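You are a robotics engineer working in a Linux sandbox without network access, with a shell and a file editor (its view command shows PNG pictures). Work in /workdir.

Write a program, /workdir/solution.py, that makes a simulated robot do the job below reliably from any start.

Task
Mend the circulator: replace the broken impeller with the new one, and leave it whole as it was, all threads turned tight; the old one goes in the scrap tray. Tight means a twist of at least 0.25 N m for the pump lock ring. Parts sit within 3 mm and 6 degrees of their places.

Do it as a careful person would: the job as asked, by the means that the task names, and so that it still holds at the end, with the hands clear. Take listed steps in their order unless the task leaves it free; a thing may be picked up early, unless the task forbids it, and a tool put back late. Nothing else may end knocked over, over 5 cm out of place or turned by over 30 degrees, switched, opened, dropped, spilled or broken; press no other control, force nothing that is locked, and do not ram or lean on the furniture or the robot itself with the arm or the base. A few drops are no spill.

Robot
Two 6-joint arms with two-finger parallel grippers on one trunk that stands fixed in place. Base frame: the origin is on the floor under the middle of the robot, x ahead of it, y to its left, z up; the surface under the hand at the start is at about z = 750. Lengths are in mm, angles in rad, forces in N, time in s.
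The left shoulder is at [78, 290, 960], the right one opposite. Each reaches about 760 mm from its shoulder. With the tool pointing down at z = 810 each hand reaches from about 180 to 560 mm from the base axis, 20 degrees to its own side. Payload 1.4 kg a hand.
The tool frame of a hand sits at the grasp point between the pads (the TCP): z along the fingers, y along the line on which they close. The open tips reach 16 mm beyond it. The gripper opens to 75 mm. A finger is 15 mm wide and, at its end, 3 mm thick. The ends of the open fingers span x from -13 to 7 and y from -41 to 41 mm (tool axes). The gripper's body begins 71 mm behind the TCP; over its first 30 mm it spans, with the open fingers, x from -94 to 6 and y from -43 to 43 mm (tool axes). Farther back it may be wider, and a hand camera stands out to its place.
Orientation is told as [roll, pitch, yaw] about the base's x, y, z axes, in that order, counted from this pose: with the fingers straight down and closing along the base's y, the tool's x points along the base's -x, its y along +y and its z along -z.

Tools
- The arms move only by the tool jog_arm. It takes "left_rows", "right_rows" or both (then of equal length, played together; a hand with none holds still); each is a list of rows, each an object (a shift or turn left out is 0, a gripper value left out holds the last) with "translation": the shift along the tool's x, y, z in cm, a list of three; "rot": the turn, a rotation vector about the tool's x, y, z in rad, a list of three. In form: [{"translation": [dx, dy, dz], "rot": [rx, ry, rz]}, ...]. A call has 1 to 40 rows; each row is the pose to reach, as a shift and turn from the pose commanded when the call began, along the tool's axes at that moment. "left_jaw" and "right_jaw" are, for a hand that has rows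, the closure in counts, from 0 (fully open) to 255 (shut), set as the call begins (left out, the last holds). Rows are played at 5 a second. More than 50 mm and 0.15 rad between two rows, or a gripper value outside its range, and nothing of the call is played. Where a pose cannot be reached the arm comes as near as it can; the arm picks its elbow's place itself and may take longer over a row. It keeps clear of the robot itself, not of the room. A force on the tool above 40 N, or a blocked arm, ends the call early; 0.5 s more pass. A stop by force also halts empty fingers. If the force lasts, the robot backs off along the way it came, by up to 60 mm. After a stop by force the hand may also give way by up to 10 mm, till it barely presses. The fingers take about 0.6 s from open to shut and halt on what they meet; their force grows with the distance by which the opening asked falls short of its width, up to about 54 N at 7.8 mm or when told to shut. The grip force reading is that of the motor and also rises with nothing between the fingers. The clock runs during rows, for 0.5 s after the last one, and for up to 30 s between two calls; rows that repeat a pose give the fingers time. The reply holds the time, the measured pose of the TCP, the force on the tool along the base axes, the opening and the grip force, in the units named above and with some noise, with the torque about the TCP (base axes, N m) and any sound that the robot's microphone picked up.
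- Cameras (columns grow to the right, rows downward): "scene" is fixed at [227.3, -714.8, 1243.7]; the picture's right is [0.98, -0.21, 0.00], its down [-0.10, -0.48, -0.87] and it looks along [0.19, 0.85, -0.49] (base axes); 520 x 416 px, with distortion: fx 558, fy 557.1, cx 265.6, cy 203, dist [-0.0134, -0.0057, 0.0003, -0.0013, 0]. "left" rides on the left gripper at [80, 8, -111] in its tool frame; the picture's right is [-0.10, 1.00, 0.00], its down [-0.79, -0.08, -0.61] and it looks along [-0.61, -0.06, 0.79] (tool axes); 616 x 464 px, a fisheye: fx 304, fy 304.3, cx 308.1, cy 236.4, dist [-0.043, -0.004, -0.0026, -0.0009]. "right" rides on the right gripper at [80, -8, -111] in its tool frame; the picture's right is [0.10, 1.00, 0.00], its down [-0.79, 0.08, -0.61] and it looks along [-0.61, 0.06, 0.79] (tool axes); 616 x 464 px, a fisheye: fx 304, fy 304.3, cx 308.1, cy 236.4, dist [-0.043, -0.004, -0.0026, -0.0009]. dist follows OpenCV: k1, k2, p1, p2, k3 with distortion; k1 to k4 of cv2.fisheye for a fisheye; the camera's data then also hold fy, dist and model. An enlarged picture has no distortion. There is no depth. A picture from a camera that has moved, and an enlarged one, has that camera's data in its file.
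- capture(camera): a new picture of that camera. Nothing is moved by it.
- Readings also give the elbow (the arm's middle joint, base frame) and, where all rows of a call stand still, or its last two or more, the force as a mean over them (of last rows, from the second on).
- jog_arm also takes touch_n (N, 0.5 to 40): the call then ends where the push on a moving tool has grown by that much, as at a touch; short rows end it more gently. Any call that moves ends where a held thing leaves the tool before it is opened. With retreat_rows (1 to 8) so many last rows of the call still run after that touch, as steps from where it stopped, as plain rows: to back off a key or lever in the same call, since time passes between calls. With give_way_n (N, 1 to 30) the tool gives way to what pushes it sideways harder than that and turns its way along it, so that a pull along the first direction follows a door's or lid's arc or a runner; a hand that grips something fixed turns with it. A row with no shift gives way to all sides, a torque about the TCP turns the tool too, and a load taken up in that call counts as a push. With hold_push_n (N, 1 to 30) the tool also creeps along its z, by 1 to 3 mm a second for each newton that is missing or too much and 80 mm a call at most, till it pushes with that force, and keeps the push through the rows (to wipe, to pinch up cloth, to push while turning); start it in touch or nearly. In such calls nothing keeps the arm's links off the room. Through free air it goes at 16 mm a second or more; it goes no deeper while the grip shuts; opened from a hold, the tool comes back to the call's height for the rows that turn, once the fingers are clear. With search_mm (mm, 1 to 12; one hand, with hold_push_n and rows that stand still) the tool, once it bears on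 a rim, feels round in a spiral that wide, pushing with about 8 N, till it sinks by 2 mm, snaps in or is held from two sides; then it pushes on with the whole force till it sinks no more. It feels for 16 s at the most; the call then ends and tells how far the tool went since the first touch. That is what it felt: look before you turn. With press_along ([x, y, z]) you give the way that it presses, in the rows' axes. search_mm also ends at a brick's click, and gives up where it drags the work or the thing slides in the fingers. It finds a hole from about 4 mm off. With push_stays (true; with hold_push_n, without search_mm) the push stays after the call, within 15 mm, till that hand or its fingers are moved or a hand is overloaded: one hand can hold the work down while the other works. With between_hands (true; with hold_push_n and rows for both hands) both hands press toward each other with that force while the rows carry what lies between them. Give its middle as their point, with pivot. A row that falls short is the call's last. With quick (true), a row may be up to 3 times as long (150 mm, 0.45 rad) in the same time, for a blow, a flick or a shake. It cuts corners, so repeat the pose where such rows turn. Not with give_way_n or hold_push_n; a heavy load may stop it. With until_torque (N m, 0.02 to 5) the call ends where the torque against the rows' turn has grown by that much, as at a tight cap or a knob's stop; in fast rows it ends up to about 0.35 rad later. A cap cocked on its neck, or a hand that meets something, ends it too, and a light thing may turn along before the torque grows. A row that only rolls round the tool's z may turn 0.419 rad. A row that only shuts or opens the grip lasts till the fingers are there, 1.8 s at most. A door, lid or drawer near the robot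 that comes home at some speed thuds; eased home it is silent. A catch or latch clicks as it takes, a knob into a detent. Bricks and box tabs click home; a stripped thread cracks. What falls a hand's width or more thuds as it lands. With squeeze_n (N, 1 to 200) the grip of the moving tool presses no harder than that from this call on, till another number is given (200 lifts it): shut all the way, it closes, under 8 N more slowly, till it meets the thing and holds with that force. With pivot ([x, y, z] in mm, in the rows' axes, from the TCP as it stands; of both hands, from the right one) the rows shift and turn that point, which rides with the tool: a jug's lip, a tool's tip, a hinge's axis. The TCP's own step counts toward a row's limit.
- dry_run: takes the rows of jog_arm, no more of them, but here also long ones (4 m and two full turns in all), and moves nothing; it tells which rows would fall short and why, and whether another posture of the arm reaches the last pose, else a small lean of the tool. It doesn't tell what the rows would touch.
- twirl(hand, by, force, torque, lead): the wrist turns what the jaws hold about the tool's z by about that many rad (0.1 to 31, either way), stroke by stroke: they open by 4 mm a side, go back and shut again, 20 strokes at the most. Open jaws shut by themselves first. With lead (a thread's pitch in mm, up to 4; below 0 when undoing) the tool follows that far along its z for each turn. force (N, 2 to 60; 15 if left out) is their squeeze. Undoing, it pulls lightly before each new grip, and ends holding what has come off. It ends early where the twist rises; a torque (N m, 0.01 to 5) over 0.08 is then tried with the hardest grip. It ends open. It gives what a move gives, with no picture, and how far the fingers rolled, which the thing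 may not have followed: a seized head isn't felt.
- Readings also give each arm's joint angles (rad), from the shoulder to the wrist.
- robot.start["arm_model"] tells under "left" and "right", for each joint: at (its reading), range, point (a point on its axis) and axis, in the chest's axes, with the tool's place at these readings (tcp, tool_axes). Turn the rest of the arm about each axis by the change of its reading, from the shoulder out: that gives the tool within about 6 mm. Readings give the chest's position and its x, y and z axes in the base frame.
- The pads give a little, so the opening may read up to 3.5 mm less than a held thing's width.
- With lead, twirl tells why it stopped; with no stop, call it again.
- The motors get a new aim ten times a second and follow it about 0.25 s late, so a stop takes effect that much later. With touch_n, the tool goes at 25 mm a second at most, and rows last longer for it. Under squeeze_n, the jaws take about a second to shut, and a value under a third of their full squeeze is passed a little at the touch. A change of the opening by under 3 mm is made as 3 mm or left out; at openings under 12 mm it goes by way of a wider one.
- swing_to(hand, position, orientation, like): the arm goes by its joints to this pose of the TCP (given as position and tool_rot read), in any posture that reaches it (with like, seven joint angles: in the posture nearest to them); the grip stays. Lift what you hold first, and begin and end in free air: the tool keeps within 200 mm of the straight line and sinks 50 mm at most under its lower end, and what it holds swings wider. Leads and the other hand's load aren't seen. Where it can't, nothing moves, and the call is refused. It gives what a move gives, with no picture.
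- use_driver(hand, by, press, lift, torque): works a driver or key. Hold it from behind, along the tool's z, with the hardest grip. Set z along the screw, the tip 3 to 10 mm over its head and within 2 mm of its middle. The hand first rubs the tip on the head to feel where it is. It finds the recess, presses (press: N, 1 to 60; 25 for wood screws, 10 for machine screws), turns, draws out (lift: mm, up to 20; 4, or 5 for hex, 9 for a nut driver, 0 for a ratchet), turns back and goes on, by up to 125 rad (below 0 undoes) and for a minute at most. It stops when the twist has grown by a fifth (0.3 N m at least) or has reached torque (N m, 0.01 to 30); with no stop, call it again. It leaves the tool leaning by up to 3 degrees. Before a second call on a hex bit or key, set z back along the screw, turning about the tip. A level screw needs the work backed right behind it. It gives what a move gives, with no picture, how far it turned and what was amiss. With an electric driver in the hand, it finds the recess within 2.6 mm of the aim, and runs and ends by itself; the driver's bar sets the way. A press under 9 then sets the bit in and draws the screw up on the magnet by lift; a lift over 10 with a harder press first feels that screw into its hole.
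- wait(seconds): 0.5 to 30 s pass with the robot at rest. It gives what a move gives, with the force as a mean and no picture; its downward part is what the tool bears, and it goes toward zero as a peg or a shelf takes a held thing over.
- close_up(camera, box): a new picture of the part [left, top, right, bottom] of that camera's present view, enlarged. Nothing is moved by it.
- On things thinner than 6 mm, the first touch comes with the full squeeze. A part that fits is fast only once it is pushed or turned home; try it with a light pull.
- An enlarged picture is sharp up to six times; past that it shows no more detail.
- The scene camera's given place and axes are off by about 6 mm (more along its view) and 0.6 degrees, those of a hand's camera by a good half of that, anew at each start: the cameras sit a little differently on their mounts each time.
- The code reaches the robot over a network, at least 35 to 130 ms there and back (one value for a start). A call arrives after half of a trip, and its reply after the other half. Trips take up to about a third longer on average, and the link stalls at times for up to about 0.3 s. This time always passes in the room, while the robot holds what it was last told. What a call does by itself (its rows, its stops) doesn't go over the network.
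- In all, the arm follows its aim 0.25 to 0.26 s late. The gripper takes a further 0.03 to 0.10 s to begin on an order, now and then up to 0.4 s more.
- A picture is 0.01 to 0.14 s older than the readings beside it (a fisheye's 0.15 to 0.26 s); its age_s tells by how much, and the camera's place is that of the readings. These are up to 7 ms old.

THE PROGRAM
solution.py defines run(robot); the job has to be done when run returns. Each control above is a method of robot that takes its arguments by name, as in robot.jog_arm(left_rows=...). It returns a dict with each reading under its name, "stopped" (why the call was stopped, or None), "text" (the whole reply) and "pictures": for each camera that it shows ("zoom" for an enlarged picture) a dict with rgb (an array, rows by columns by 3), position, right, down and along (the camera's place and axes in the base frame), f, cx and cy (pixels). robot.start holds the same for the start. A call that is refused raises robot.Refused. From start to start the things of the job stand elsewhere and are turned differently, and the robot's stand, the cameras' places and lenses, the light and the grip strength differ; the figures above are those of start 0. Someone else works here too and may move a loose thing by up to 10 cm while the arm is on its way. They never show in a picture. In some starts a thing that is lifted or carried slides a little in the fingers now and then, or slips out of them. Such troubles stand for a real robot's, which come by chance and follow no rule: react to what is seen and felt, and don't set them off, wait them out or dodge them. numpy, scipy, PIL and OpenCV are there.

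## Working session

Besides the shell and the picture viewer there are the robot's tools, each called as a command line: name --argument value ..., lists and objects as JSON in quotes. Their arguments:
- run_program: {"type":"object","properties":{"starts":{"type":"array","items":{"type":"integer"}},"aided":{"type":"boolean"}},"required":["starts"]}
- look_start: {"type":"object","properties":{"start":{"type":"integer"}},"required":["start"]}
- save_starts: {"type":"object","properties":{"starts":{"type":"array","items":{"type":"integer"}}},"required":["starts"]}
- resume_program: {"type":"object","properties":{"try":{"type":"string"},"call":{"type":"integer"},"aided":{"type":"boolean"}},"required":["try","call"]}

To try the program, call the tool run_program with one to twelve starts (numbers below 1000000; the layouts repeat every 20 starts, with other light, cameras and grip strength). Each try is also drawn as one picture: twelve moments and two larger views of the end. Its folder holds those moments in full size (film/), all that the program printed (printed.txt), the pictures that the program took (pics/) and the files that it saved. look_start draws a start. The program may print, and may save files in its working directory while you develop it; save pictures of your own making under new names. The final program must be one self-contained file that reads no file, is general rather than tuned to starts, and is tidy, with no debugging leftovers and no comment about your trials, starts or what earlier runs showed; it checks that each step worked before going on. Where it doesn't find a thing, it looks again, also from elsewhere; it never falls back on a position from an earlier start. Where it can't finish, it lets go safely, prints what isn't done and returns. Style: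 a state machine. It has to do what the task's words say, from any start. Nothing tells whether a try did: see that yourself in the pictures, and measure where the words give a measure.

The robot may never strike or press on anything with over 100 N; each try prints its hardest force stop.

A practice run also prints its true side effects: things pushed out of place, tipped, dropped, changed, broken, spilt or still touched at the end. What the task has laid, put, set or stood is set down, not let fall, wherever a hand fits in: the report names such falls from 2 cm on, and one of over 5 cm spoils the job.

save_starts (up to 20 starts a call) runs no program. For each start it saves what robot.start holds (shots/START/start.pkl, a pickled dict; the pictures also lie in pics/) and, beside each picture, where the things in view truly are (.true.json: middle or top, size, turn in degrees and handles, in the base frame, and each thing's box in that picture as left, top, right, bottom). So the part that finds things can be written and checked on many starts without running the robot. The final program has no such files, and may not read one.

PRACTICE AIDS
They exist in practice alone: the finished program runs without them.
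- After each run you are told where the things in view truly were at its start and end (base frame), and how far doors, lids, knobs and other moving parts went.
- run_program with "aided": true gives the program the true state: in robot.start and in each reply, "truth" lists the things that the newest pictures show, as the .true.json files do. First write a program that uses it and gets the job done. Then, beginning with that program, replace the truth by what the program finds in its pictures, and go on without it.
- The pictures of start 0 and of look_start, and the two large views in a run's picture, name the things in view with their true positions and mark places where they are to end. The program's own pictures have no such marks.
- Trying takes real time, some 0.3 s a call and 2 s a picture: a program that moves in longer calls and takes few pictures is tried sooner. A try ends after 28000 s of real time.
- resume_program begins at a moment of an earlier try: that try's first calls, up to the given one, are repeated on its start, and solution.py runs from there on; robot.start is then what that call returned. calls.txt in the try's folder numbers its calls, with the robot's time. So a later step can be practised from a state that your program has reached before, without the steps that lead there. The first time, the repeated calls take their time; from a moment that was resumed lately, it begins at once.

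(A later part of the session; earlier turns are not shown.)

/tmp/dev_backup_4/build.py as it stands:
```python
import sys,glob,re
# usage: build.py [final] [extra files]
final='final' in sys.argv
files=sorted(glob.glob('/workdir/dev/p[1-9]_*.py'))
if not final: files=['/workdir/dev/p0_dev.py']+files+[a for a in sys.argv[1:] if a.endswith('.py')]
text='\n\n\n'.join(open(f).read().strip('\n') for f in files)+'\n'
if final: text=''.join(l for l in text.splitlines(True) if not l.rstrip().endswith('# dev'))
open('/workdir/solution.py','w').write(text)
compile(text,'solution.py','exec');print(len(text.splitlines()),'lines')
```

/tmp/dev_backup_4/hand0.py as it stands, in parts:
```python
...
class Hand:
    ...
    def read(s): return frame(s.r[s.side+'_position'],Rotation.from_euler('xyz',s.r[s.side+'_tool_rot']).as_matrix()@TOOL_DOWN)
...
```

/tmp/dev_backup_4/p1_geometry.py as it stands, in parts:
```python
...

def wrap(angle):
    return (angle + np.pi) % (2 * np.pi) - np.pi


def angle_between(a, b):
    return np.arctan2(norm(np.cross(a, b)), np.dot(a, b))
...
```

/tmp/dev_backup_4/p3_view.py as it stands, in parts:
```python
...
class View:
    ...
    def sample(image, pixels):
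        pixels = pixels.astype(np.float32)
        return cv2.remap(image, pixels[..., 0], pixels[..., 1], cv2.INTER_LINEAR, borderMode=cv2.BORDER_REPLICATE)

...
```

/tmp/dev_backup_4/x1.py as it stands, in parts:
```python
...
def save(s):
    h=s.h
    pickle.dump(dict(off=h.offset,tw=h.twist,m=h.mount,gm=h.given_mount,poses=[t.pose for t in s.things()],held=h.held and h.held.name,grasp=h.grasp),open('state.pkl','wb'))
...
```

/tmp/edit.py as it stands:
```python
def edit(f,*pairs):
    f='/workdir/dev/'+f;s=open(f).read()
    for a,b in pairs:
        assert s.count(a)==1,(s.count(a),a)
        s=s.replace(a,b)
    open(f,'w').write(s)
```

```bash
cd /workdir && sed -n 900,1410p solution.py
```

```text
def tool_for(place, yaw, grasp):
    """The tool's pose at which a part with this pose in the tool's frame stands at a place."""
    axes = aligning(tool_axes(yaw) @ grasp[:3, 2], UP) @ tool_axes(yaw)
    return place @ frame(-axes @ grasp[:3, 3], axes)


class Planner:
    """Chooses hands, postures and parking places."""

    def __init__(self, bench, hands):
        self.bench, self.hands = bench, hands

    def aloft(self, pose):
        """The pose raised to where the hand and its load pass over everything."""
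        return raised(pose, max(0, self.bench.top() + 50 - pose[2, 3]))

    def ease(self, hand, place, grasp, yaws=YAWS):
        """For each yaw, the least margin to the joints' stops (rad) and to all that is in the gripper's way (dm)."""
        margins = []
        for yaw in yaws:
            pose = tool_for(place, yaw, grasp)
            hull = apply(pose, HULL) - self.bench.pump.pose[:3, 3]
            to_pump = np.maximum(norm(hull[:, :2]) - 70, hull[:, 2] - 110).min()
            to_stand = (apply(hand.uncorrected(pose), HULL)[:, ::2] - STAND_EDGE).max(1).min()
            to_hand = min(norm((pose - other.rest)[:2, 3]) for other in self.hands if other is not hand) - 150
            clearance = min(to_pump, to_stand, to_hand) / 100
            margins.append(min(hand.leeway(pose), hand.leeway(self.aloft(pose)), clearance, EASY))
        return np.array(margins)

    def yaw(self, hand, place, grasp):
        return YAWS[np.argmax(self.ease(hand, place, grasp) - 0.1 * np.abs(YAWS))]

    def sweep(self, hand, place, grasp):
        """The ends of the widest turn that the hand can make about a place."""
        margins = self.ease(hand, place, grasp)
        free = margins >= min(0.15, margins.max() - 0.05)
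        runs = np.cumsum(~free)
        turn = YAWS[free & (runs == np.bincount(runs[free]).argmax())]
        return turn[0], turn[-1]

    def grip(self, part, places, preferred):
        """The hand and the lean that suit all the places best."""
        def merit(option):
            hand, lean = option
            grasp = part.grasp(lean)
            margin = min(self.ease(hand, place, grasp).max() for place in places)
            turn = np.ptp(self.sweep(hand, self.bench.seat(part), grasp)) if part is self.bench.ring else 0
            return margin + 0.1 * turn - 0.2 * abs(lean - 0.2) + 0.04 * (hand is preferred)

        return max(((hand, lean) for hand in self.hands for lean in LEANS), key=merit)

    def parking(self, hand):
        """A bare place on the near side of the table for what the hand holds, or None."""
        part, options = hand.held, []
        room, points = self.bench.room(part)[::3, ::3], GRID[::3, ::3] + TABLE * UP
        away = points - self.bench.pump.pose[:3, 3]
        merits = np.minimum(room, 65) / 100 - norm(away) / 1500 - 0.4 * (room < AMPLE)
        usable = (room >= part.size[0] / 2 + 8) & (away[..., 0] < 40)
        for merit, point in zip(merits[usable], points[usable]):
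            margin = self.ease(hand, frame(point), hand.grasp, YAWS[1::3]).max()
            if margin > 0.08:
                options.append((2 * margin + merit, frame(point)))
        return max(options, key=first, default=(0, None))[1]


# ---------------------------------------------------------------- the job

LOOKOUTS = ((300, 140, 1000, 0, 0.35), (260, 240, 960, 0.3, 0.3), (330, 50, 960, -0.3, 0.3), (210, 120, 960, 0, 0.1))
LOOSE_GRIP = 20
TIGHT = 0.55
State = Enum('State', 'SURVEY CHOOSE SEARCH UNSCREW TAKE PARK SCRAP FIT SCREW_DOWN TIGHTEN INSPECT RECOVER DONE')
PATIENCE = {State.CHOOSE: 60, State.SURVEY: 3}


class Job:
    """A state machine. Each state's method does one step, checks it and returns the next state."""

    def __init__(self, robot):
        self.robot, self.bench = robot, Bench()
        self.hands = [Hand(robot, 'left'), Hand(robot, 'right')]
        self.planner = Planner(self.bench, self.hands)
        self.hand, self.part, self.lean = self.hands[0], None, LEANS[1]
        self.surveyed = False

    def run(self, state=State.SURVEY):
        visits = Counter()
        while state is not State.DONE:
            visits[state] += 1
            if visits[state] > PATIENCE.get(state, 16):
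                return self.give_up()
            try:
                state = getattr(self, state.name.lower())()
            except (Trouble, self.robot.Refused) as trouble:
                print(f'{state.name}: {trouble}')
                state = State.RECOVER
        print('The circulator has its new impeller and is tight; the old one is in the scrap tray.')

    # ---- states

    def survey(self):
        bench = self.bench
        bench.pump.pose = None
        for hand in self.hands:
            hand.forget()
        views = {hand: self.sight_pump(hand) for hand in reversed(self.hands)}
        bench.register(views)
        if any(norm(hand.offset) > 25 or norm(rotvec(hand.twist)) > 0.16 for hand in self.hands):
            raise Trouble('the hands do not see the pump in the same place')
        for hand, view in views.items():
            for thing in (bench.tray, bench.new):
                if thing.pose is None:
                    bench.spot(hand, view, thing)
            bench.map_table(hand, hand.lens)
            bench.map_table(hand, view)
        self.surveyed = True
        return State.CHOOSE

    def choose(self):
        bench, held = self.bench, self.hand.held
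        if bench.lost():
            return State.SEARCH
        if held:
            return State.SCRAP if held is bench.old else State.FIT if held is bench.wanted() else State.PARK
        if not bench.in_order():
            self.part = bench.fitted[-1]
            return State.UNSCREW if self.part is bench.ring and self.part not in bench.fallen else State.TAKE
        self.part = bench.wanted() if bench.scrapped() else bench.old
        if self.part:
            return State.TAKE
        return State.INSPECT if bench.tight else State.SCREW_DOWN

    def search(self):
        bench, thing = self.bench, self.bench.lost()[0]
        for hand in [self.hand] + [hand for hand in self.hands if hand is not self.hand and not self.hand.held]:
            self.employ(hand)
            for view in self.lookouts():
                bench.find(hand, view, bench.pump)
                if bench.spot(hand, view, thing, LIKELY) and bench.track(hand, hand.picture(thing.corners()), thing):
                    return State.CHOOSE
                bench.lose(thing)
        if thing in bench.parts and not self.hand.held and self.fallen_back(thing):
            return State.CHOOSE
        raise Trouble(f'the {thing.name} is not to be found')

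    def unscrew(self):
        bench, ring = self.bench, self.bench.ring
        bench.tight = False
        self.visit(ring, [bench.seat(ring)])
        low, high = self.planner.sweep(self.hand, bench.seat(ring), ring.grasp(self.lean))
        self.come_down(ring, low)
        for _ in range(int(30 / (high - low))):
            height = bench.astray(ring)[1]
            self.grip(ring, LOOSE_GRIP if height > 0.7 else ring.squeeze)
            self.turn(high - low)
            if height + (high - low) * PITCH > THREAD + 0.3 and self.lift():
                return State.CHOOSE
            self.swing_back(low)
        raise Trouble('the lock ring does not come off')

    def take(self):
        bench, part = self.bench, self.part
        yaw = self.visit(part, [part.pose, bench.tray.pose if part is bench.old else bench.seat(part)])
        self.come_down(part, yaw)
        self.grip(part)
        if not self.lift():
            self.release()
            raise Trouble(f'the {part.name} is stuck')
        return State.CHOOSE

    def park(self):
        bench, hand = self.bench, self.hand
        for lookout in LOOKOUTS:
            place = self.planner.parking(hand)
            if place is None:
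                self.travel(hand.posture(*lookout))
                bench.map_table(hand, hand.picture())
                continue
            yaw, room = self.planner.yaw(hand, place, hand.grasp), bench.room_at(hand.held, place)
            self.travel(tool_for(place, yaw, hand.grasp))
            bench.map_table(hand, hand.picture())
            if bench.room_at(hand.held, place) >= min(room - CELL, AMPLE):
                self.set_down(place, yaw)
                return State.CHOOSE
        raise Trouble(f'no place is free for the {hand.held.name}')

    def scrap(self):
        bench, hand = self.bench, self.hand
        yaw = self.planner.yaw(hand, bench.tray_floor(), hand.grasp)

        def aim():
            return tool_for(bench.tray_floor(), yaw, hand.grasp)

        self.hover(bench.tray, aim)
        self.descend(bench.tray, aim, (45,))
        self.set_down(bench.tray_floor(), yaw)
        return State.CHOOSE

    def fit(self):
        bench, hand, part = self.bench, self.hand, self.hand.held
        if part is bench.ring:
            low, yaw = self.planner.sweep(hand, bench.seat(part), hand.grasp)
        else:
            yaw = self.planner.yaw(hand, bench.seat(part), hand.grasp)
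        rest = THREAD if part is bench.ring else 0

        def aim(height=part.entry - part.seat):
            return tool_for(bench.seat(part, height), yaw, hand.grasp)

        self.hover(part, aim)
        self.descend(part, aim, (18, 9))
        self.line_up(part, aim)
        for attempt in range(6):
            self.lower(aim(rest))
            self.look(part)
            aside, above, _ = bench.astray(part)
            if above < rest + 2.5:
                break
            if above < part.entry - part.seat - 3:
                self.move(aim(above))
            elif aside > 0.7 and attempt < 2 or aside > 2.5:
                self.move(raised(hand.pose, 8))
                self.line_up(part, aim)
            else:
                hand.feel_in()
                hand.relax()
        else:
            raise Trouble(f'the {part.name} does not go home')
        if part is bench.ring:
            self.turn(low - yaw, sink=6, until_torque=0.3)
        bench.fitted.append(part)
        self.release()
        self.withdraw(part)
        return State.CHOOSE

    def screw_down(self):
        bench, ring = self.bench, self.bench.ring
        self.visit(ring, [bench.seat(ring)])
        low, high = self.planner.sweep(self.hand, bench.seat(ring), ring.grasp(self.lean))
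        self.come_down(ring, high)
        for _ in range(int(30 / (high - low))):
            near_seat = bench.astray(ring)[1] < (high - low) * PITCH + 0.6
            self.grip(ring, LOOSE_GRIP)
            if self.turn(low - high, 0.07 if near_seat else 0.14, 3, until_torque=0.3):
                self.swing_back((low + high) / 2)
                return State.TIGHTEN
            self.swing_back(high)
        raise Trouble('the lock ring does not screw down')

    def tighten(self):
        bench, hand, ring = self.bench, self.hand, self.bench.ring
        if bench.astray(ring)[1] > 1.2:
            print('The lock ring binds above its seat.')
            return State.UNSCREW
        self.grip(ring)
        twists = [0.0]
        while twists[-1] < TIGHT and len(twists) < 20 and sum(twist > 0.35 for twist in twists) < 5:
            self.turn(-0.04, 0.02)
            twists.append(hand.sense('torque')[2])
        bench.tight = twists[-1] > 0.4
        self.release()
        self.withdraw(ring)
        return State.CHOOSE

    def inspect(self):
        bench = self.bench
        self.look(bench.ring)
        bench.tight = abs(bench.astray(bench.ring)[1]) < 1.2
        self.visit(bench.old, [bench.old.pose])
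        self.look(bench.tray)
        if not (bench.in_order() and bench.tight and bench.scrapped()):
            return State.CHOOSE
        self.retire()
        return State.DONE

    def recover(self):
        if not self.surveyed:
            return State.SURVEY
        self.back_off()
        if not any(self.bench.find(self.hand, view, self.bench.pump) for view in self.lookouts()):
            raise Trouble('the pump is not to be found')
        return State.CHOOSE

    def give_up(self):
        """Empties the hand, in a free place or else on what lies under it, and sends it to rest."""
        for step in (self.back_off, self.park, self.unload, self.retire):
            try:
                if self.hand.held or step in (self.back_off, self.retire):
                    step()
            except (Trouble, self.robot.Refused) as trouble:
                print(f'GIVE_UP: {trouble}')
        print(f'Not finished: {self.bench.undone()}.')

    # ---- finding

    def lookouts(self):
        """The hand's whole views from one lookout after the other."""
        for lookout in LOOKOUTS:
            self.travel(self.hand.posture(*lookout))
            yield self.hand.picture()

    def sight_pump(self, hand):
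        """Brings the hand to a lookout from which it sees the pump, and returns that view."""
        self.employ(hand)
        for view in self.lookouts():
            if not hand.calibrated:
                hand.calibrate(view)
            if hand.calibrated and self.bench.spot(hand, view, self.bench.pump):
                return view
        raise Trouble(f'the {hand.side} camera does not show the pump and the fingers')

    def fallen_back(self, part):
        """Looks for a lost part on the pump; tells whether it was found."""
        bench = self.bench
        if any(other.seat == part.seat for other in bench.fitted):
            return False
        part.pose = bench.seat(part, 6)
        bench.fitted.append(part)
        bench.fallen.add(part)
        try:
            self.visit(part, [part.pose])
        except Trouble:
            bench.lose(part)
        return part.pose is not None

    def look(self, thing):
        """Takes a close look at a thing, and at the pump if that is near it."""
        bench, hand = self.bench, self.hand
        if hand.held:
            hand.held.pose = hand.pose @ hand.grasp
        things = [bench.pump, thing] if norm((thing.pose - bench.pump.pose)[:2, 3]) < 90 else [thing]
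        things = [each for each in things if each is not hand.held]
        view = hand.picture(np.vstack([each.corners() for each in things]))
        missed = [each for each in things if not bench.track(hand, view, each)]
        if missed:
            view = hand.picture()
            missed = [each for each in missed if not bench.find(hand, view, each)]
        if thing is hand.held:
            thing.pose = hand.pose @ hand.grasp
            bench.track(hand, hand.picture(thing.corners()), thing)
        if missed:
            bench.lose(missed[0])
            raise Trouble(f'the {missed[0].name} is not where it was')

    # ---- moving

    def employ(self, hand):
        if hand is not self.hand:
            self.retire()
            self.hand = hand

    def retire(self):
        self.travel(self.hand.rest)

    def back_off(self):
        """Lets go of what has slipped or sits on the pump, and rises."""
        bench, hand, part = self.bench, self.hand, self.hand.held
        hand.relax()
        if part in bench.fitted:
            self.release()
        elif part and not hand.holds():
            self.release()
            bench.lose(part)
            bench.fallen.add(part)
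        hand.move(self.planner.aloft(hand.pose), stride=10)

    def move(self, *targets, **options):
        if self.hand.move(*targets, **options):
            raise Trouble(f'the {self.hand.side} hand was stopped: {self.hand.reply["stopped"]}')
        self.check_load()
        if norm((targets[-1] - self.hand.pose)[:3, 3]) > 25:
            raise Trouble(f'the {self.hand.side} hand falls short')

    def travel(self, target):
        """Rises and crosses the table, to end above the target."""
        self.move(self.planner.aloft(self.hand.pose), self.planner.aloft(target))

    def hover(self, thing, aim):
        """Goes above aim(), until a look at the thing bears that place out."""
        for _ in range(3):
            self.travel(aim())
            self.look(thing)
            if norm((aim() - self.hand.pose)[:2, 3]) < 15:
                return
        raise Trouble(f'the hand does not get above the {thing.name}')

    def visit(self, part, places):
        """Brings the hand that suits these places above the part and returns its yaw."""
        hand, self.lean = self.planner.grip(part, places, self.hand)
        self.employ(hand)
        yaw = self.planner.yaw(hand, part.pose, part.grasp(self.lean))
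        if abs(hand.gap - part.opening) > 3:
            hand.set_gap(part.opening)
        self.hover(part, lambda: self.hold(part, yaw))
        return yaw

    def hold(self, part, yaw):
        return tool_for(part.pose, yaw, part.grasp(self.lean))

    def descend(self, part, aim, heights):
        """Sinks to these heights over aim(), with a look at the part from each."""
        for height in heights:
            self.move(raised(aim(), height + 4), stride=15)
            self.move(raised(aim(), height))
            self.look(part)
            if norm((aim() - self.hand.pose)[:2, 3]) > 12:
                raise Trouble(f'the {part.name} has moved')

    def come_down(self, part, yaw):
        """Brings the open fingers around the part."""
        self.travel(self.hold(part, yaw))
        self.descend(part, lambda: self.hold(part, yaw), (34, 16))
        self.straddle(self.hold(part, yaw))

    def straddle(self, target):
        for height in (8, 3.5, 0.5):
            self.move(raised(target, height))
        self.hand.settle(target, 2.2)

    def line_up(self, part, aim):
        """Brings the held part to just above aim(), true to within a part of a millimetre."""
        for height in np.linspace(6, 2, 5):
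            self.move(raised(aim(), height))
            if height < 5 and norm((aim() - self.hand.pose)[:2, 3]) < 0.6:
                self.look(part)
                if norm((aim() - self.hand.pose)[:2, 3]) < 0.8:
                    break

    def lower(self, target):
        """Sinks straight down until the load bears, at the target's height or near it."""
        hand = self.hand
        for _ in range(4):
            before = hand.pose
            hand.move(raised(before, min(target[2, 3] - before[2, 3], 0) - 10), stride=3, touch_n=4)
            self.check_load()
            if before[2, 3] - hand.pose[2, 3] < 1.5:
                break

    def set_down(self, place, yaw):
        hand, part = self.hand, self.hand.held
        self.move(raised(tool_for(place, yaw, hand.grasp), 20), stride=15)
        self.lower(tool_for(place, yaw, hand.grasp))
        if (hand.pose @ hand.grasp)[2, 3] > place[2, 3] + 12:
            raise Trouble(f'something lies under the {part.name}')
        self.release()
        self.withdraw(part)

    def unload(self):
        self.lower(frame(TABLE * UP))
        self.release()

    def withdraw(self, part):
        self.move(raised(self.hand.pose, 30), self.planner.aloft(raised(self.hand.pose, 30)), stride=12)
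        self.look(part)

    # ---- holding

    def grip(self, part, squeeze=None):
        hand = self.hand
        hand.set_gap(0, squeeze or part.squeeze)
        hand.held, hand.grasp = part, part.grasp(self.lean)
        if not hand.holds():
            self.release()
            raise Trouble(f'the fingers have missed the {part.name}')
        self.bench.fallen.discard(part)

    def check_load(self):
        if self.hand.held and not self.hand.holds():
            raise Trouble(f'the {self.hand.held.name} has slipped')

    def release(self):
        hand, part = self.hand, self.hand.held
        part.pose = standing((hand.pose @ hand.grasp)[:3, 3])
        hand.set_gap(part.opening)
        hand.held = None

    def lift(self):
        """Draws the held part straight up; tells whether it has come."""
        bench, hand, part = self.bench, self.hand, self.hand.held
        if part in bench.fitted:
            start = hand.pose
            if hand.move(raised(start, 24), stride=3, touch_n=12) and hand.holds():
                hand.move(start)
                return False
            bench.fitted.remove(part)
        self.move(self.planner.aloft(raised(hand.pose, 10)), stride=12)
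        return True

    def turn(self, angle, step=0.14, sink=0.0, **options):
        """Turns the hand about the pump's axis, following the thread; tells whether it was stopped."""
        start, count = raised(self.hand.pose, -sink), int(abs(angle) / step) + 1
        return self.hand.play([raised(turned(start, rotation(part * UP), self.bench.pump.pose[:3, 3]), part * PITCH)
                               for part in angle * np.arange(1, count + 1) / count], **options)

    def swing_back(self, yaw):
        """Lets go of the ring and brings the open fingers around it at this yaw."""
        ring = self.bench.ring
        self.release()
        ring.pose = self.bench.seat(ring, self.bench.astray(ring)[1])
        self.move(raised(self.hand.pose, 26), raised(self.hold(ring, yaw), 24), stride=13)
        self.descend(ring, lambda: self.hold(ring, yaw), (14,))
        self.straddle(self.hold(ring, yaw))


def run(robot):
    Job(robot).run()
```

```bash
cd /workdir && awk 'length>120 {print FILENAME": "FNR": "length}' dev/p[1-8]*.py | cat; echo; awk 'length>120 {print FNR": "$0}' solution.py; python3 -m pyflakes solution.py 2>&1 | head; python3 - <<'E'
import ast,re,collections
src=open('/workdir/solution.py').read()
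tree=ast.parse(src)
names=collections.Counter(re.findall(r'[A-Za-z_][A-Za-z_0-9]*',src))
defs=set()
for n in ast.walk(tree):
    if isinstance(n,(ast.FunctionDef,ast.ClassDef)): defs.add(n.name)
    if isinstance(n,ast.Name) and isinstance(n.ctx,ast.Store): defs.add(n.id)
    if isinstance(n,ast.Attribute) and isinstance(n.ctx,ast.Store): defs.add(n.attr)
    if isinstance(n,ast.arg): defs.add(n.arg)
    if isinstance(n,ast.alias): defs.add(n.asname or n.name)
print([d for d in defs if names[d]==1])
E
grep -n "# dev" dev/p*.py | wc -l
```

```text
dev/p3_view.py: 106: 124
dev/p3_view.py: 145: 137
dev/p5_hand.py: 144: 123
dev/p6_bench.py: 63: 124
dev/p8_job.py: 278: 248

334:         strips = self.sample(cv2.GaussianBlur(self.rgb, (0, 0), 0.8), pixels[:, None] + offsets[:, None] * normals[:, None])
624:             reply = self.robot.close_up(camera=self.side, box=[int(edge) for edge in (*(middle - half), *(middle + half))])
702:         faults = [f'the {part.name} is not fitted' for part in (self.new, self.cover, self.ring) if part not in self.fitted]
python3.13: No module named pyflakes
['wrap', 'tighten', 'recover', 'unscrew', 'choose', 'inspect', 'screw_down', 'search', 'survey']
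13
```

View /workdir/start0/pics/000_scene.png

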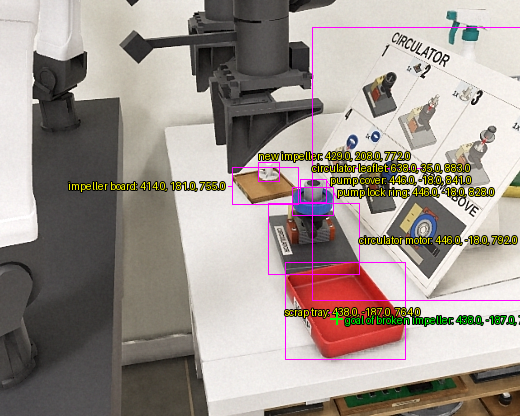

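```bash
cd /workdir && grep -n "wrap" dev/*.py | head; cat /tmp/edit.py; python3 - <<'E'
exec(open('/tmp/edit.py').read())
edit('p3_view.py',("""        strips = self.sample(cv2.GaussianBlur(self.rgb, (0, 0), 0.8), pixels[:, None] + offsets[:, None] * normals[:, None])
""","""        smooth = cv2.GaussianBlur(self.rgb, (0, 0), 0.8)
        strips = self.sample(smooth, pixels[:, None] + offsets[:, None] * normals[:, None])
"""))
edit('p5_hand.py',("""            reply = self.robot.close_up(camera=self.side, box=[int(edge) for edge in (*(middle - half), *(middle + half))])
""","""            box = [int(edge) for edge in (*(middle - half), *(middle + half))]
            reply = self.robot.close_up(camera=self.side, box=box)
"""))
edit('p6_bench.py',("""        faults = [f'the {part.name} is not fitted' for part in (self.new, self.cover, self.ring) if part not in self.fitted]
""","""        missing = [part for part in (self.new, self.cover, self.ring) if part not in self.fitted]
        faults = [f'the {part.name} is not fitted' for part in missing]
"""))
edit('p1_geometry.py',("""def wrap(angle):
    return (angle + np.pi) % (2 * np.pi) - np.pi


""",""))
E
python3 dev/build.py final; awk 'length>120' solution.py; grep -n "wrap\|# dev\|open(\|pickle\|truth\|log(" solution.py; cp solution.py /tmp/solution_final_1.py
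```

```text
dev/p1_geometry.py:61:def wrap(angle):
def edit(f,*pairs):
    f='/workdir/dev/'+f;s=open(f).read()
    for a,b in pairs:
        assert s.count(a)==1,(s.count(a),a)
        s=s.replace(a,b)
    open(f,'w').write(s)
1405 lines
281:        light = 5 * np.log(level)
```

run_program --starts '[112,113,114,115,116,117,118,119,120,121,122,123]' --aided false

```text
start 112: the program ran to its end; ended at 721 s after 399 calls; force stops 0; side effects: none; picture: runs/029_start112/film.png
truly, at the start (base frame, mm): circulator motor middle [355.0, 6.0, 792.0], turned -70.0 degrees; new impeller middle [420.0, 165.0, 772.0], turned -90.0 degrees; pump cover middle [355.0, 6.0, 841.0], turned -70.0 degrees; pump lock ring middle [355.0, 6.0, 828.0], turned -70.0 degrees; scrap top [380.0, -186.0, 754.0], turned -94.0 degrees; scrap tray middle [380.0, -186.0, 764.0], turned -94.0 degrees; impeller board middle [420.0, 165.0, 755.0], turned -90.0 degrees; circulator leaflet middle [625.0, 26.0, 883.0], turned -82.0 degrees
truly, at the end (base frame, mm): circulator motor middle [355.0, 6.0, 792.0], turned -70.0 degrees; pump cover middle [354.0, 7.0, 841.0], turned -71.0 degrees; pump lock ring middle [355.0, 6.0, 828.0], turned 125.0 degrees; broken impeller middle [382.0, -184.0, 768.0], turned -70.0 degrees; scrap top [380.0, -186.0, 754.0], turned -94.0 degrees; scrap tray middle [380.0, -186.0, 764.0], turned -94.0 degrees; impeller board middle [420.0, 165.0, 755.0], turned -90.0 degrees
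TAKE: the lock ring has moved
The circulator has its new impeller and is tight; the old one is in the scrap tray.

start 113: the program ran to its end; ended at 700 s after 415 calls; force stops 0; side effects: none; picture: runs/029_start113/film.png
truly, at the start (base frame, mm): circulator motor middle [437.0, 40.0, 792.0], turned -94.0 degrees; new impeller middle [437.0, 243.0, 772.0], turned -162.0 degrees; pump cover middle [437.0, 40.0, 841.0], turned -94.0 degrees; pump lock ring middle [437.0, 40.0, 828.0], turned -94.0 degrees; scrap top [441.0, -134.0, 754.0], turned -85.0 degrees; scrap tray middle [441.0, -134.0, 764.0], turned -85.0 degrees; impeller board middle [425.0, 226.0, 755.0], turned -83.0 degrees; circulator leaflet middle [680.0, 71.0, 883.0], turned -84.0 degrees
truly, at the end (base frame, mm): circulator motor middle [437.0, 39.0, 792.0], turned -94.0 degrees; new impeller middle [438.0, 40.0, 828.0], turned -161.0 degrees; pump cover middle [437.0, 40.0, 841.0], turned -102.0 degrees; pump lock ring middle [437.0, 39.0, 828.0], turned 10.0 degrees; broken impeller middle [446.0, -133.0, 768.0], turned -112.0 degrees; scrap top [441.0, -134.0, 754.0], turned -85.0 degrees; impeller board middle [425.0, 226.0, 755.0], turned -83.0 degrees; scrap tray middle [441.0, -134.0, 764.0], turned -85.0 degrees
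The circulator has its new impeller and is tight; the old one is in the scrap tray.

start 114: the program ran to its end; ended at 687 s after 396 calls; force stops 0; side effects: none; picture: runs/029_start114/film.png
truly, at the start (base frame, mm): circulator motor middle [451.0, 65.0, 792.0], turned -86.0 degrees; new impeller middle [506.0, 193.0, 772.0], turned -164.0 degrees; pump cover middle [451.0, 65.0, 841.0], turned -86.0 degrees; pump lock ring middle [451.0, 65.0, 828.0], turned -86.0 degrees; scrap top [459.0, -151.0, 754.0], turned -91.0 degrees; scrap tray middle [459.0, -151.0, 764.0], turned -91.0 degrees; impeller board middle [520.0, 215.0, 755.0], turned -90.0 degrees
truly, at the end (base frame, mm): circulator motor middle [451.0, 65.0, 792.0], turned -86.0 degrees; new impeller middle [451.0, 65.0, 828.0], turned -164.0 degrees; pump cover middle [451.0, 65.0, 841.0], turned -86.0 degrees; pump lock ring middle [451.0, 65.0, 828.0], turned -12.0 degrees; broken impeller middle [463.0, -151.0, 768.0], turned -96.0 degrees; scrap top [459.0, -151.0, 754.0], turned -91.0 degrees; scrap tray middle [459.0, -151.0, 764.0], turned -91.0 degrees; impeller board middle [520.0, 215.0, 755.0], turned -90.0 degrees
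truly, parts that move: pizza box lid flap turns from 90 (shut) to 0 (open) degrees: 0 at the start, 0 to 0 on the way, 0 at the end; pizza box left lid wing turns from 90 (shut) to 0 (open) degrees: 0 at the start, 0 to 0 on the way, 0 at the end
TAKE: the new impeller has moved
The circulator has its new impeller and is tight; the old one is in the scrap tray.

start 115: the program ran to its end; ended at 672 s after 393 calls; force stops 0; side effects: none; picture: runs/029_start115/film.png
truly, at the start (base frame, mm): circulator motor middle [333.0, -15.0, 792.0], turned -93.0 degrees; new impeller middle [453.0, 146.0, 772.0], turned -35.0 degrees; pump cover middle [333.0, -15.0, 841.0], turned -93.0 degrees; pump lock ring middle [333.0, -15.0, 828.0], turned -93.0 degrees; broken impeller middle [333.0, -15.0, 828.0], turned -93.0 degrees; scrap top [369.0, -198.0, 754.0], turned -92.0 degrees; scrap tray middle [369.0, -198.0, 764.0], turned -92.0 degrees; impeller board middle [430.0, 166.0, 755.0], turned -84.0 degrees; circulator leaflet middle [675.0, 13.0, 883.0], turned -95.0 degrees
truly, at the end (base frame, mm): circulator motor middle [333.0, -15.0, 792.0], turned -93.0 degrees; new impeller middle [334.0, -14.0, 828.0], turned -35.0 degrees; pump cover middle [333.0, -15.0, 841.0], turned -94.0 degrees; pump lock ring middle [333.0, -15.0, 828.0], turned -11.0 degrees; broken impeller middle [370.0, -200.0, 768.0], turned -93.0 degrees; scrap top [369.0, -198.0, 754.0], turned -92.0 degrees; scrap tray middle [369.0, -198.0, 764.0], turned -92.0 degrees; impeller board middle [430.0, 166.0, 755.0], turned -84.0 degrees
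truly, parts that move: pizza box lid turns from 90 (shut) to 0 (open) degrees: 0 at the start, 0 to 0 on the way, 0 at the end; pizza box back wall turns from 90 (shut) to 0 (open) degrees: -0 at the start, -0 to -0 on the way, -0 at the end
The circulator has its new impeller and is tight; the old one is in the scrap tray.

start 116: the program ran to its end; ended at 730 s after 404 calls; force stops 0; side effects: none; picture: runs/029_start116/film.png
truly, at the start (base frame, mm): circulator motor middle [405.0, 20.0, 792.0], turned -94.0 degrees; new impeller middle [446.0, 217.0, 772.0], turned -110.0 degrees; pump cover middle [405.0, 20.0, 841.0], turned -94.0 degrees; pump lock ring middle [405.0, 20.0, 828.0], turned -94.0 degrees; scrap top [443.0, -176.0, 754.0], turned -109.0 degrees; scrap tray middle [443.0, -176.0, 764.0], turned -109.0 degrees; impeller board middle [461.0, 208.0, 755.0], turned -75.0 degrees; circulator leaflet middle [713.0, 96.0, 883.0], turned -85.0 degrees
truly, at the end (base frame, mm): circulator motor middle [405.0, 20.0, 792.0], turned -94.0 degrees; pump cover middle [406.0, 20.0, 841.0], turned -93.0 degrees; pump lock ring middle [405.0, 20.0, 828.0], turned 60.0 degrees; broken impeller middle [446.0, -176.0, 768.0], turned -94.0 degrees; scrap top [443.0, -176.0, 754.0], turned -109.0 degrees; scrap tray middle [443.0, -176.0, 764.0], turned -109.0 degrees; impeller board middle [461.0, 208.0, 755.0], turned -75.0 degrees
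truly, parts that move: pizza box lid flap turns from 90 (shut) to 0 (open) degrees: 0 at the start, 0 to 0 on the way, 0 at the end
TAKE: the left hand was stopped: stopped in row 5 (left hand): the held thing left the tool; the commanded pose is now the measured one
The circulator has its new impeller and is tight; the old one is in the scrap tray.

start 117: the program ran to its end; ended at 688 s after 410 calls; force stops 0; side effects: none; picture: runs/029_start117/film.png
truly, at the start (base frame, mm): circulator motor middle [448.0, -42.0, 792.0], turned -105.0 degrees; new impeller middle [397.0, 146.0, 772.0], turned 91.0 degrees; pump cover middle [448.0, -42.0, 841.0], turned -105.0 degrees; pump lock ring middle [448.0, -42.0, 828.0], turned -105.0 degrees; scrap top [358.0, -239.0, 754.0], turned -78.0 degrees; scrap tray middle [358.0, -239.0, 764.0], turned -78.0 degrees; impeller board middle [418.0, 140.0, 755.0], turned -82.0 degrees; circulator leaflet middle [648.0, 26.0, 883.0], turned -93.0 degrees
truly, at the end (base frame, mm): circulator motor middle [448.0, -42.0, 792.0], turned -105.0 degrees; new impeller middle [448.0, -43.0, 828.0], turned 51.0 degrees; pump cover middle [448.0, -42.0, 841.0], turned -106.0 degrees; pump lock ring middle [448.0, -42.0, 828.0], turned -53.0 degrees; broken impeller middle [360.0, -236.0, 768.0], turned -105.0 degrees; scrap top [358.0, -239.0, 754.0], turned -78.0 degrees; scrap tray middle [358.0, -239.0, 764.0], turned -78.0 degrees; impeller board middle [418.0, 140.0, 755.0], turned -82.0 degrees
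The circulator has its new impeller and is tight; the old one is in the scrap tray.

start 118: the program ran to its end; ended at 710 s after 389 calls; force stops 0; side effects: none; picture: runs/029_start118/film.png
truly, at the start (base frame, mm): circulator motor middle [384.0, 8.0, 792.0], turned -99.0 degrees; new impeller middle [489.0, 190.0, 772.0], turned 153.0 degrees; pump cover middle [384.0, 8.0, 841.0], turned -99.0 degrees; pump lock ring middle [384.0, 8.0, 828.0], turned -99.0 degrees; broken impeller middle [384.0, 8.0, 828.0], turned -99.0 degrees; scrap top [417.0, -178.0, 754.0], turned -89.0 degrees; scrap tray middle [417.0, -178.0, 764.0], turned -89.0 degrees; impeller board middle [466.0, 178.0, 755.0], turned -95.0 degrees; circulator leaflet middle [663.0, 62.0, 883.0], turned -91.0 degrees
truly, at the end (base frame, mm): circulator motor middle [384.0, 8.0, 792.0], turned -99.0 degrees; new impeller middle [383.0, 8.0, 828.0], turned 151.0 degrees; pump cover middle [384.0, 8.0, 841.0], turned -86.0 degrees; pump lock ring middle [384.0, 8.0, 828.0], turned 46.0 degrees; broken impeller middle [418.0, -176.0, 768.0], turned -99.0 degrees; scrap top [417.0, -178.0, 754.0], turned -89.0 degrees; scrap tray middle [417.0, -178.0, 764.0], turned -89.0 degrees; impeller board middle [466.0, 178.0, 755.0], turned -95.0 degrees
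TAKE: the lock ring has moved
The circulator has its new impeller and is tight; the old one is in the scrap tray.

start 119: the program ran to its end; ended at 675 s after 388 calls; force stops 0; side effects: none; picture: runs/029_start119/film.png
truly, at the start (base frame, mm): circulator motor middle [419.0, -45.0, 792.0], turned -64.0 degrees; new impeller middle [469.0, 102.0, 772.0], turned 84.0 degrees; pump cover middle [419.0, -45.0, 841.0], turned -64.0 degrees; pump lock ring middle [419.0, -45.0, 828.0], turned -64.0 degrees; scrap top [459.0, -229.0, 754.0], turned -96.0 degrees; scrap tray middle [459.0, -229.0, 764.0], turned -96.0 degrees; impeller board middle [463.0, 122.0, 755.0], turned -87.0 degrees
truly, at the end (base frame, mm): circulator motor middle [419.0, -45.0, 792.0], turned -65.0 degrees; new impeller middle [419.0, -45.0, 828.0], turned 68.0 degrees; pump cover middle [419.0, -45.0, 841.0], turned -64.0 degrees; pump lock ring middle [419.0, -45.0, 828.0], turned 108.0 degrees; broken impeller middle [463.0, -231.0, 768.0], turned -63.0 degrees; scrap top [459.0, -229.0, 754.0], turned -96.0 degrees; scrap tray middle [459.0, -229.0, 764.0], turned -96.0 degrees; impeller board middle [463.0, 122.0, 755.0], turned -87.0 degrees
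The circulator has its new impeller and is tight; the old one is in the scrap tray.

start 120: the program ran to its end; ended at 708 s after 415 calls; force stops 0; side effects: none; picture: runs/029_start120/film.png
truly, at the start (base frame, mm): circulator motor middle [446.0, -18.0, 792.0], turned -93.0 degrees; new impeller middle [429.0, 208.0, 772.0], turned 146.0 degrees; pump cover middle [446.0, -18.0, 841.0], turned -93.0 degrees; pump lock ring middle [446.0, -18.0, 828.0], turned -93.0 degrees; scrap top [438.0, -187.0, 754.0], turned -84.0 degrees; impeller board middle [414.0, 181.0, 755.0], turned -79.0 degrees; scrap tray middle [438.0, -187.0, 764.0], turned -84.0 degrees; circulator leaflet middle [638.0, 35.0, 883.0], turned -85.0 degrees
truly, at the end (base frame, mm): circulator motor middle [446.0, -18.0, 792.0], turned -93.0 degrees; new impeller middle [446.0, -19.0, 828.0], turned 140.0 degrees; pump cover middle [446.0, -18.0, 841.0], turned -107.0 degrees; pump lock ring middle [446.0, -18.0, 828.0], turned -40.0 degrees; broken impeller middle [439.0, -186.0, 768.0], turned -93.0 degrees; scrap top [438.0, -187.0, 754.0], turned -84.0 degrees; impeller board middle [414.0, 181.0, 755.0], turned -79.0 degrees; scrap tray middle [438.0, -187.0, 764.0], turned -84.0 degrees
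truly, parts that move: pizza box left lid wing turns from 90 (shut) to 0 (open) degrees: 0 at the start, 0 to 0 on the way, 0 at the end; pizza box lid turns from 90 (shut) to 0 (open) degrees: 0 at the start, 0 to 0 on the way, 0 at the end
The circulator has its new impeller and is tight; the old one is in the scrap tray.

start 121: the program ran to its end; ended at 685 s after 384 calls; force stops 0; side effects: none; picture: runs/029_start121/film.png
truly, at the start (base frame, mm): circulator motor middle [476.0, 116.0, 792.0], turned -83.0 degrees; new impeller middle [459.0, 281.0, 772.0], turned 75.0 degrees; pump cover middle [476.0, 116.0, 841.0], turned -83.0 degrees; pump lock ring middle [476.0, 116.0, 828.0], turned -83.0 degrees; scrap top [416.0, -70.0, 754.0], turned -90.0 degrees; scrap tray middle [416.0, -70.0, 764.0], turned -90.0 degrees; impeller board middle [472.0, 269.0, 755.0], turned -86.0 degrees
truly, at the end (base frame, mm): circulator motor middle [476.0, 117.0, 792.0], turned -83.0 degrees; new impeller middle [476.0, 117.0, 828.0], turned 75.0 degrees; pump cover middle [476.0, 117.0, 841.0], turned -82.0 degrees; pump lock ring middle [476.0, 117.0, 828.0], turned -2.0 degrees; broken impeller middle [421.0, -70.0, 768.0], turned -131.0 degrees; scrap top [416.0, -70.0, 754.0], turned -90.0 degrees; impeller board middle [472.0, 269.0, 755.0], turned -86.0 degrees; scrap tray middle [416.0, -70.0, 764.0], turned -90.0 degrees
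The circulator has its new impeller and is tight; the old one is in the scrap tray.

start 122: the program ran to its end; ended at 732 s after 434 calls; force stops 0; side effects: none; picture: runs/029_start122/film.png
truly, at the start (base frame, mm): circulator motor middle [453.0, -13.0, 792.0], turned -97.0 degrees; new impeller middle [384.0, 154.0, 772.0], turned -23.0 degrees; pump cover middle [453.0, -13.0, 841.0], turned -97.0 degrees; pump lock ring middle [453.0, -13.0, 828.0], turned -97.0 degrees; scrap top [398.0, -193.0, 754.0], turned -80.0 degrees; impeller board middle [369.0, 170.0, 755.0], turned -108.0 degrees; scrap tray middle [398.0, -193.0, 764.0], turned -80.0 degrees; circulator leaflet middle [630.0, 10.0, 883.0], turned -90.0 degrees
truly, at the end (base frame, mm): circulator motor middle [453.0, -12.0, 792.0], turned -97.0 degrees; new impeller middle [453.0, -13.0, 828.0], turned -58.0 degrees; pump cover middle [453.0, -12.0, 841.0], turned -97.0 degrees; pump lock ring middle [453.0, -12.0, 828.0], turned -35.0 degrees; broken impeller middle [396.0, -197.0, 768.0], turned -97.0 degrees; scrap top [398.0, -193.0, 754.0], turned -80.0 degrees; impeller board middle [369.0, 170.0, 755.0], turned -108.0 degrees; scrap tray middle [398.0, -193.0, 764.0], turned -80.0 degrees
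truly, parts that move: pizza box back wall turns from 90 (shut) to 0 (open) degrees: -0 at the start, -0 to -0 on the way, -0 at the end
The circulator has its new impeller and is tight; the old one is in the scrap tray.

start 123: the program ran to its end; ended at 643 s after 372 calls; force stops 0; side effects: none; picture: runs/029_start123/film.png
truly, at the start (base frame, mm): circulator motor middle [415.0, -14.0, 792.0], turned -83.0 degrees; new impeller middle [452.0, 173.0, 772.0], turned -102.0 degrees; pump cover middle [415.0, -14.0, 841.0], turned -83.0 degrees; pump lock ring middle [415.0, -14.0, 828.0], turned -83.0 degrees; scrap top [477.0, -192.0, 754.0], turned -89.0 degrees; scrap tray middle [477.0, -192.0, 764.0], turned -89.0 degrees; impeller board middle [469.0, 170.0, 755.0], turned -91.0 degrees
truly, at the end (base frame, mm): circulator motor middle [415.0, -14.0, 792.0], turned -83.0 degrees; new impeller middle [415.0, -14.0, 828.0], turned -102.0 degrees; pump cover middle [415.0, -14.0, 841.0], turned -77.0 degrees; pump lock ring middle [415.0, -14.0, 828.0], turned -34.0 degrees; broken impeller middle [480.0, -194.0, 768.0], turned -83.0 degrees; scrap top [477.0, -192.0, 754.0], turned -89.0 degrees; scrap tray middle [477.0, -192.0, 764.0], turned -89.0 degrees; impeller board middle [469.0, 170.0, 755.0], turned -91.0 degrees
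truly, parts that move: pizza box lid flap turns from 90 (shut) to 0 (open) degrees: 0 at the start, 0 to 0 on the way, 0 at the end
The circulator has its new impeller and is tight; the old one is in the scrap tray.
```

View /workdir/runs/029_start116/film.png

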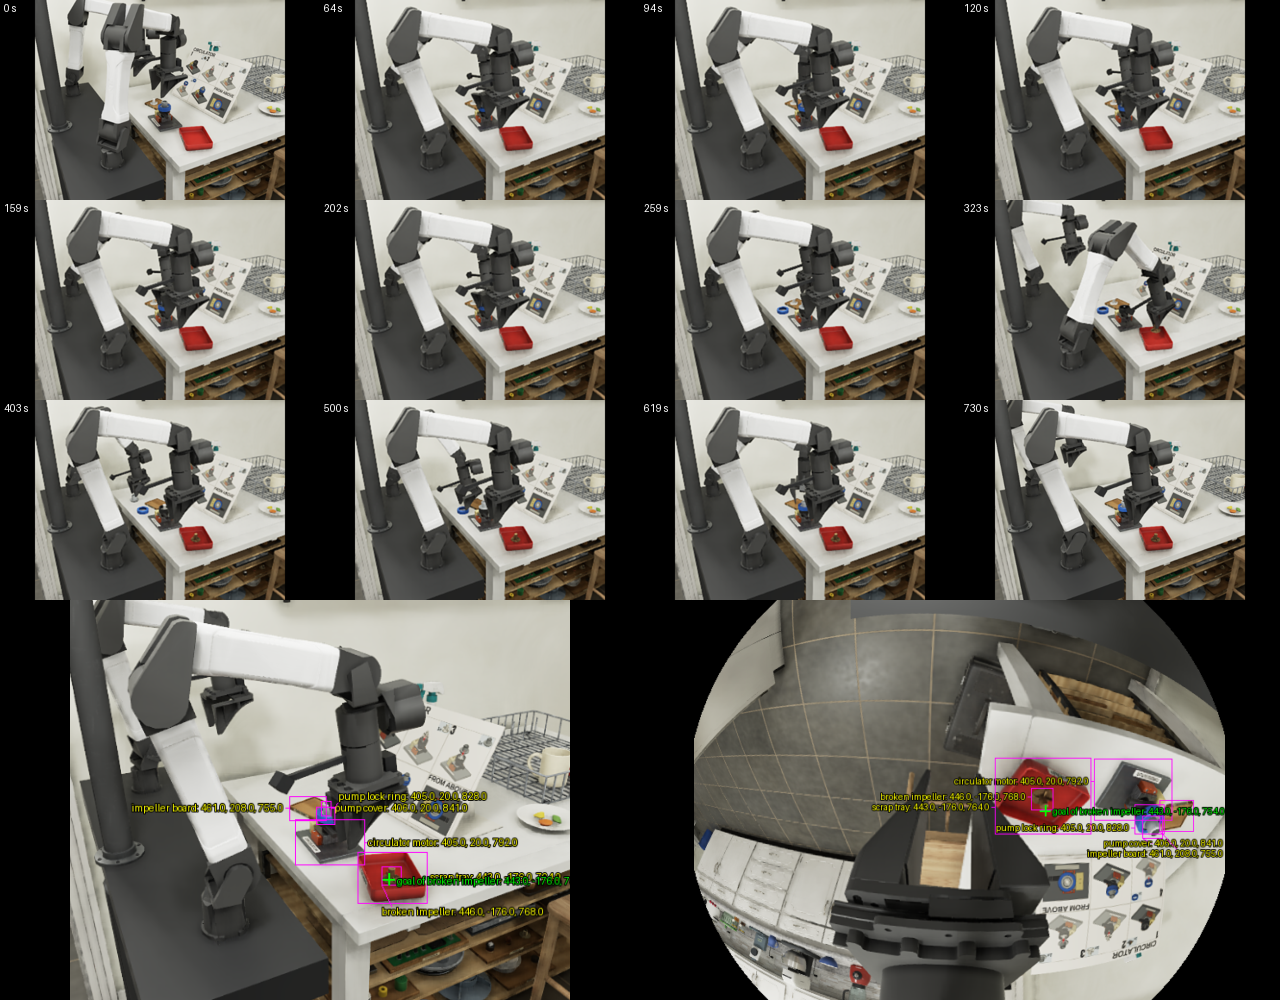

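View /workdir/runs/029_start112/film.png

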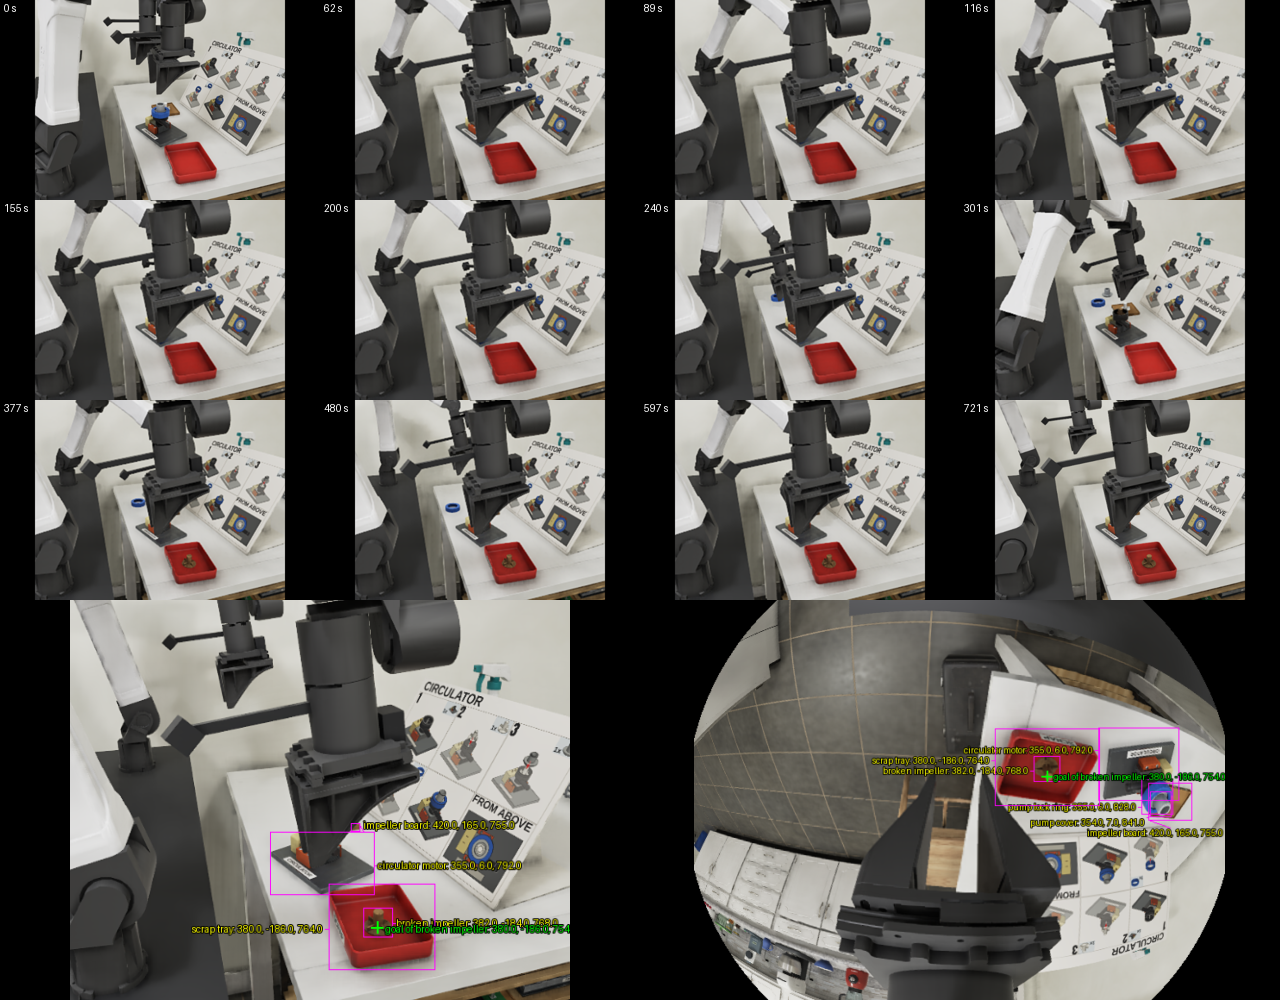

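```bash
cd /workdir; ls runs/029_start116 | head; ls runs/029_start116/pics | wc -l; grep -n "left the tool" runs/029_start116/calls.txt | cut -c1-300; head -3 runs/029_start116/calls.txt | cut -c1-300
```

```text
calls.txt
film
film.png
pics
printed.txt
solution.py
178
1 2.7 s jog_arm
2 4.5 s jog_arm
3 4.6 s capture
```

```bash
cd /workdir && ls runs/029_start116/pics | head -8; sed -n 1,420p runs/029_start116/calls.txt | awk '{ if (NF>4) print }' | head -20; python3 - <<'E'
import glob,os
from PIL import Image,ImageDraw
for s in (116,112):
    fs=sorted(glob.glob(f'/workdir/runs/029_start{s}/pics/*.png'))
    print(s,len(fs),[os.path.basename(f) for f in fs[:3]])
    fs=fs[len(fs)//3:len(fs)//3+48]
    W=160
    sheet=Image.new('RGB',(8*W,6*W))
    for i,f in enumerate(fs):
        im=Image.open(f).convert('RGB');im.thumbnail((W,W));d=ImageDraw.Draw(im);d.text((2,2),os.path.basename(f)[:-4],fill=(255,0,255))
        sheet.paste(im,((i%8)*W,(i//8)*W))
    sheet.save(f'/tmp/sheet_{s}.png')
E
```

```text
000_left.json
000_left.png
000_right.json
000_right.png
000_scene.json
000_scene.png
003_right.json
003_right.png
116 89 ['000_left.png', '000_right.png', '000_scene.png']
112 91 ['000_left.png', '000_right.png', '000_scene.png']
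```

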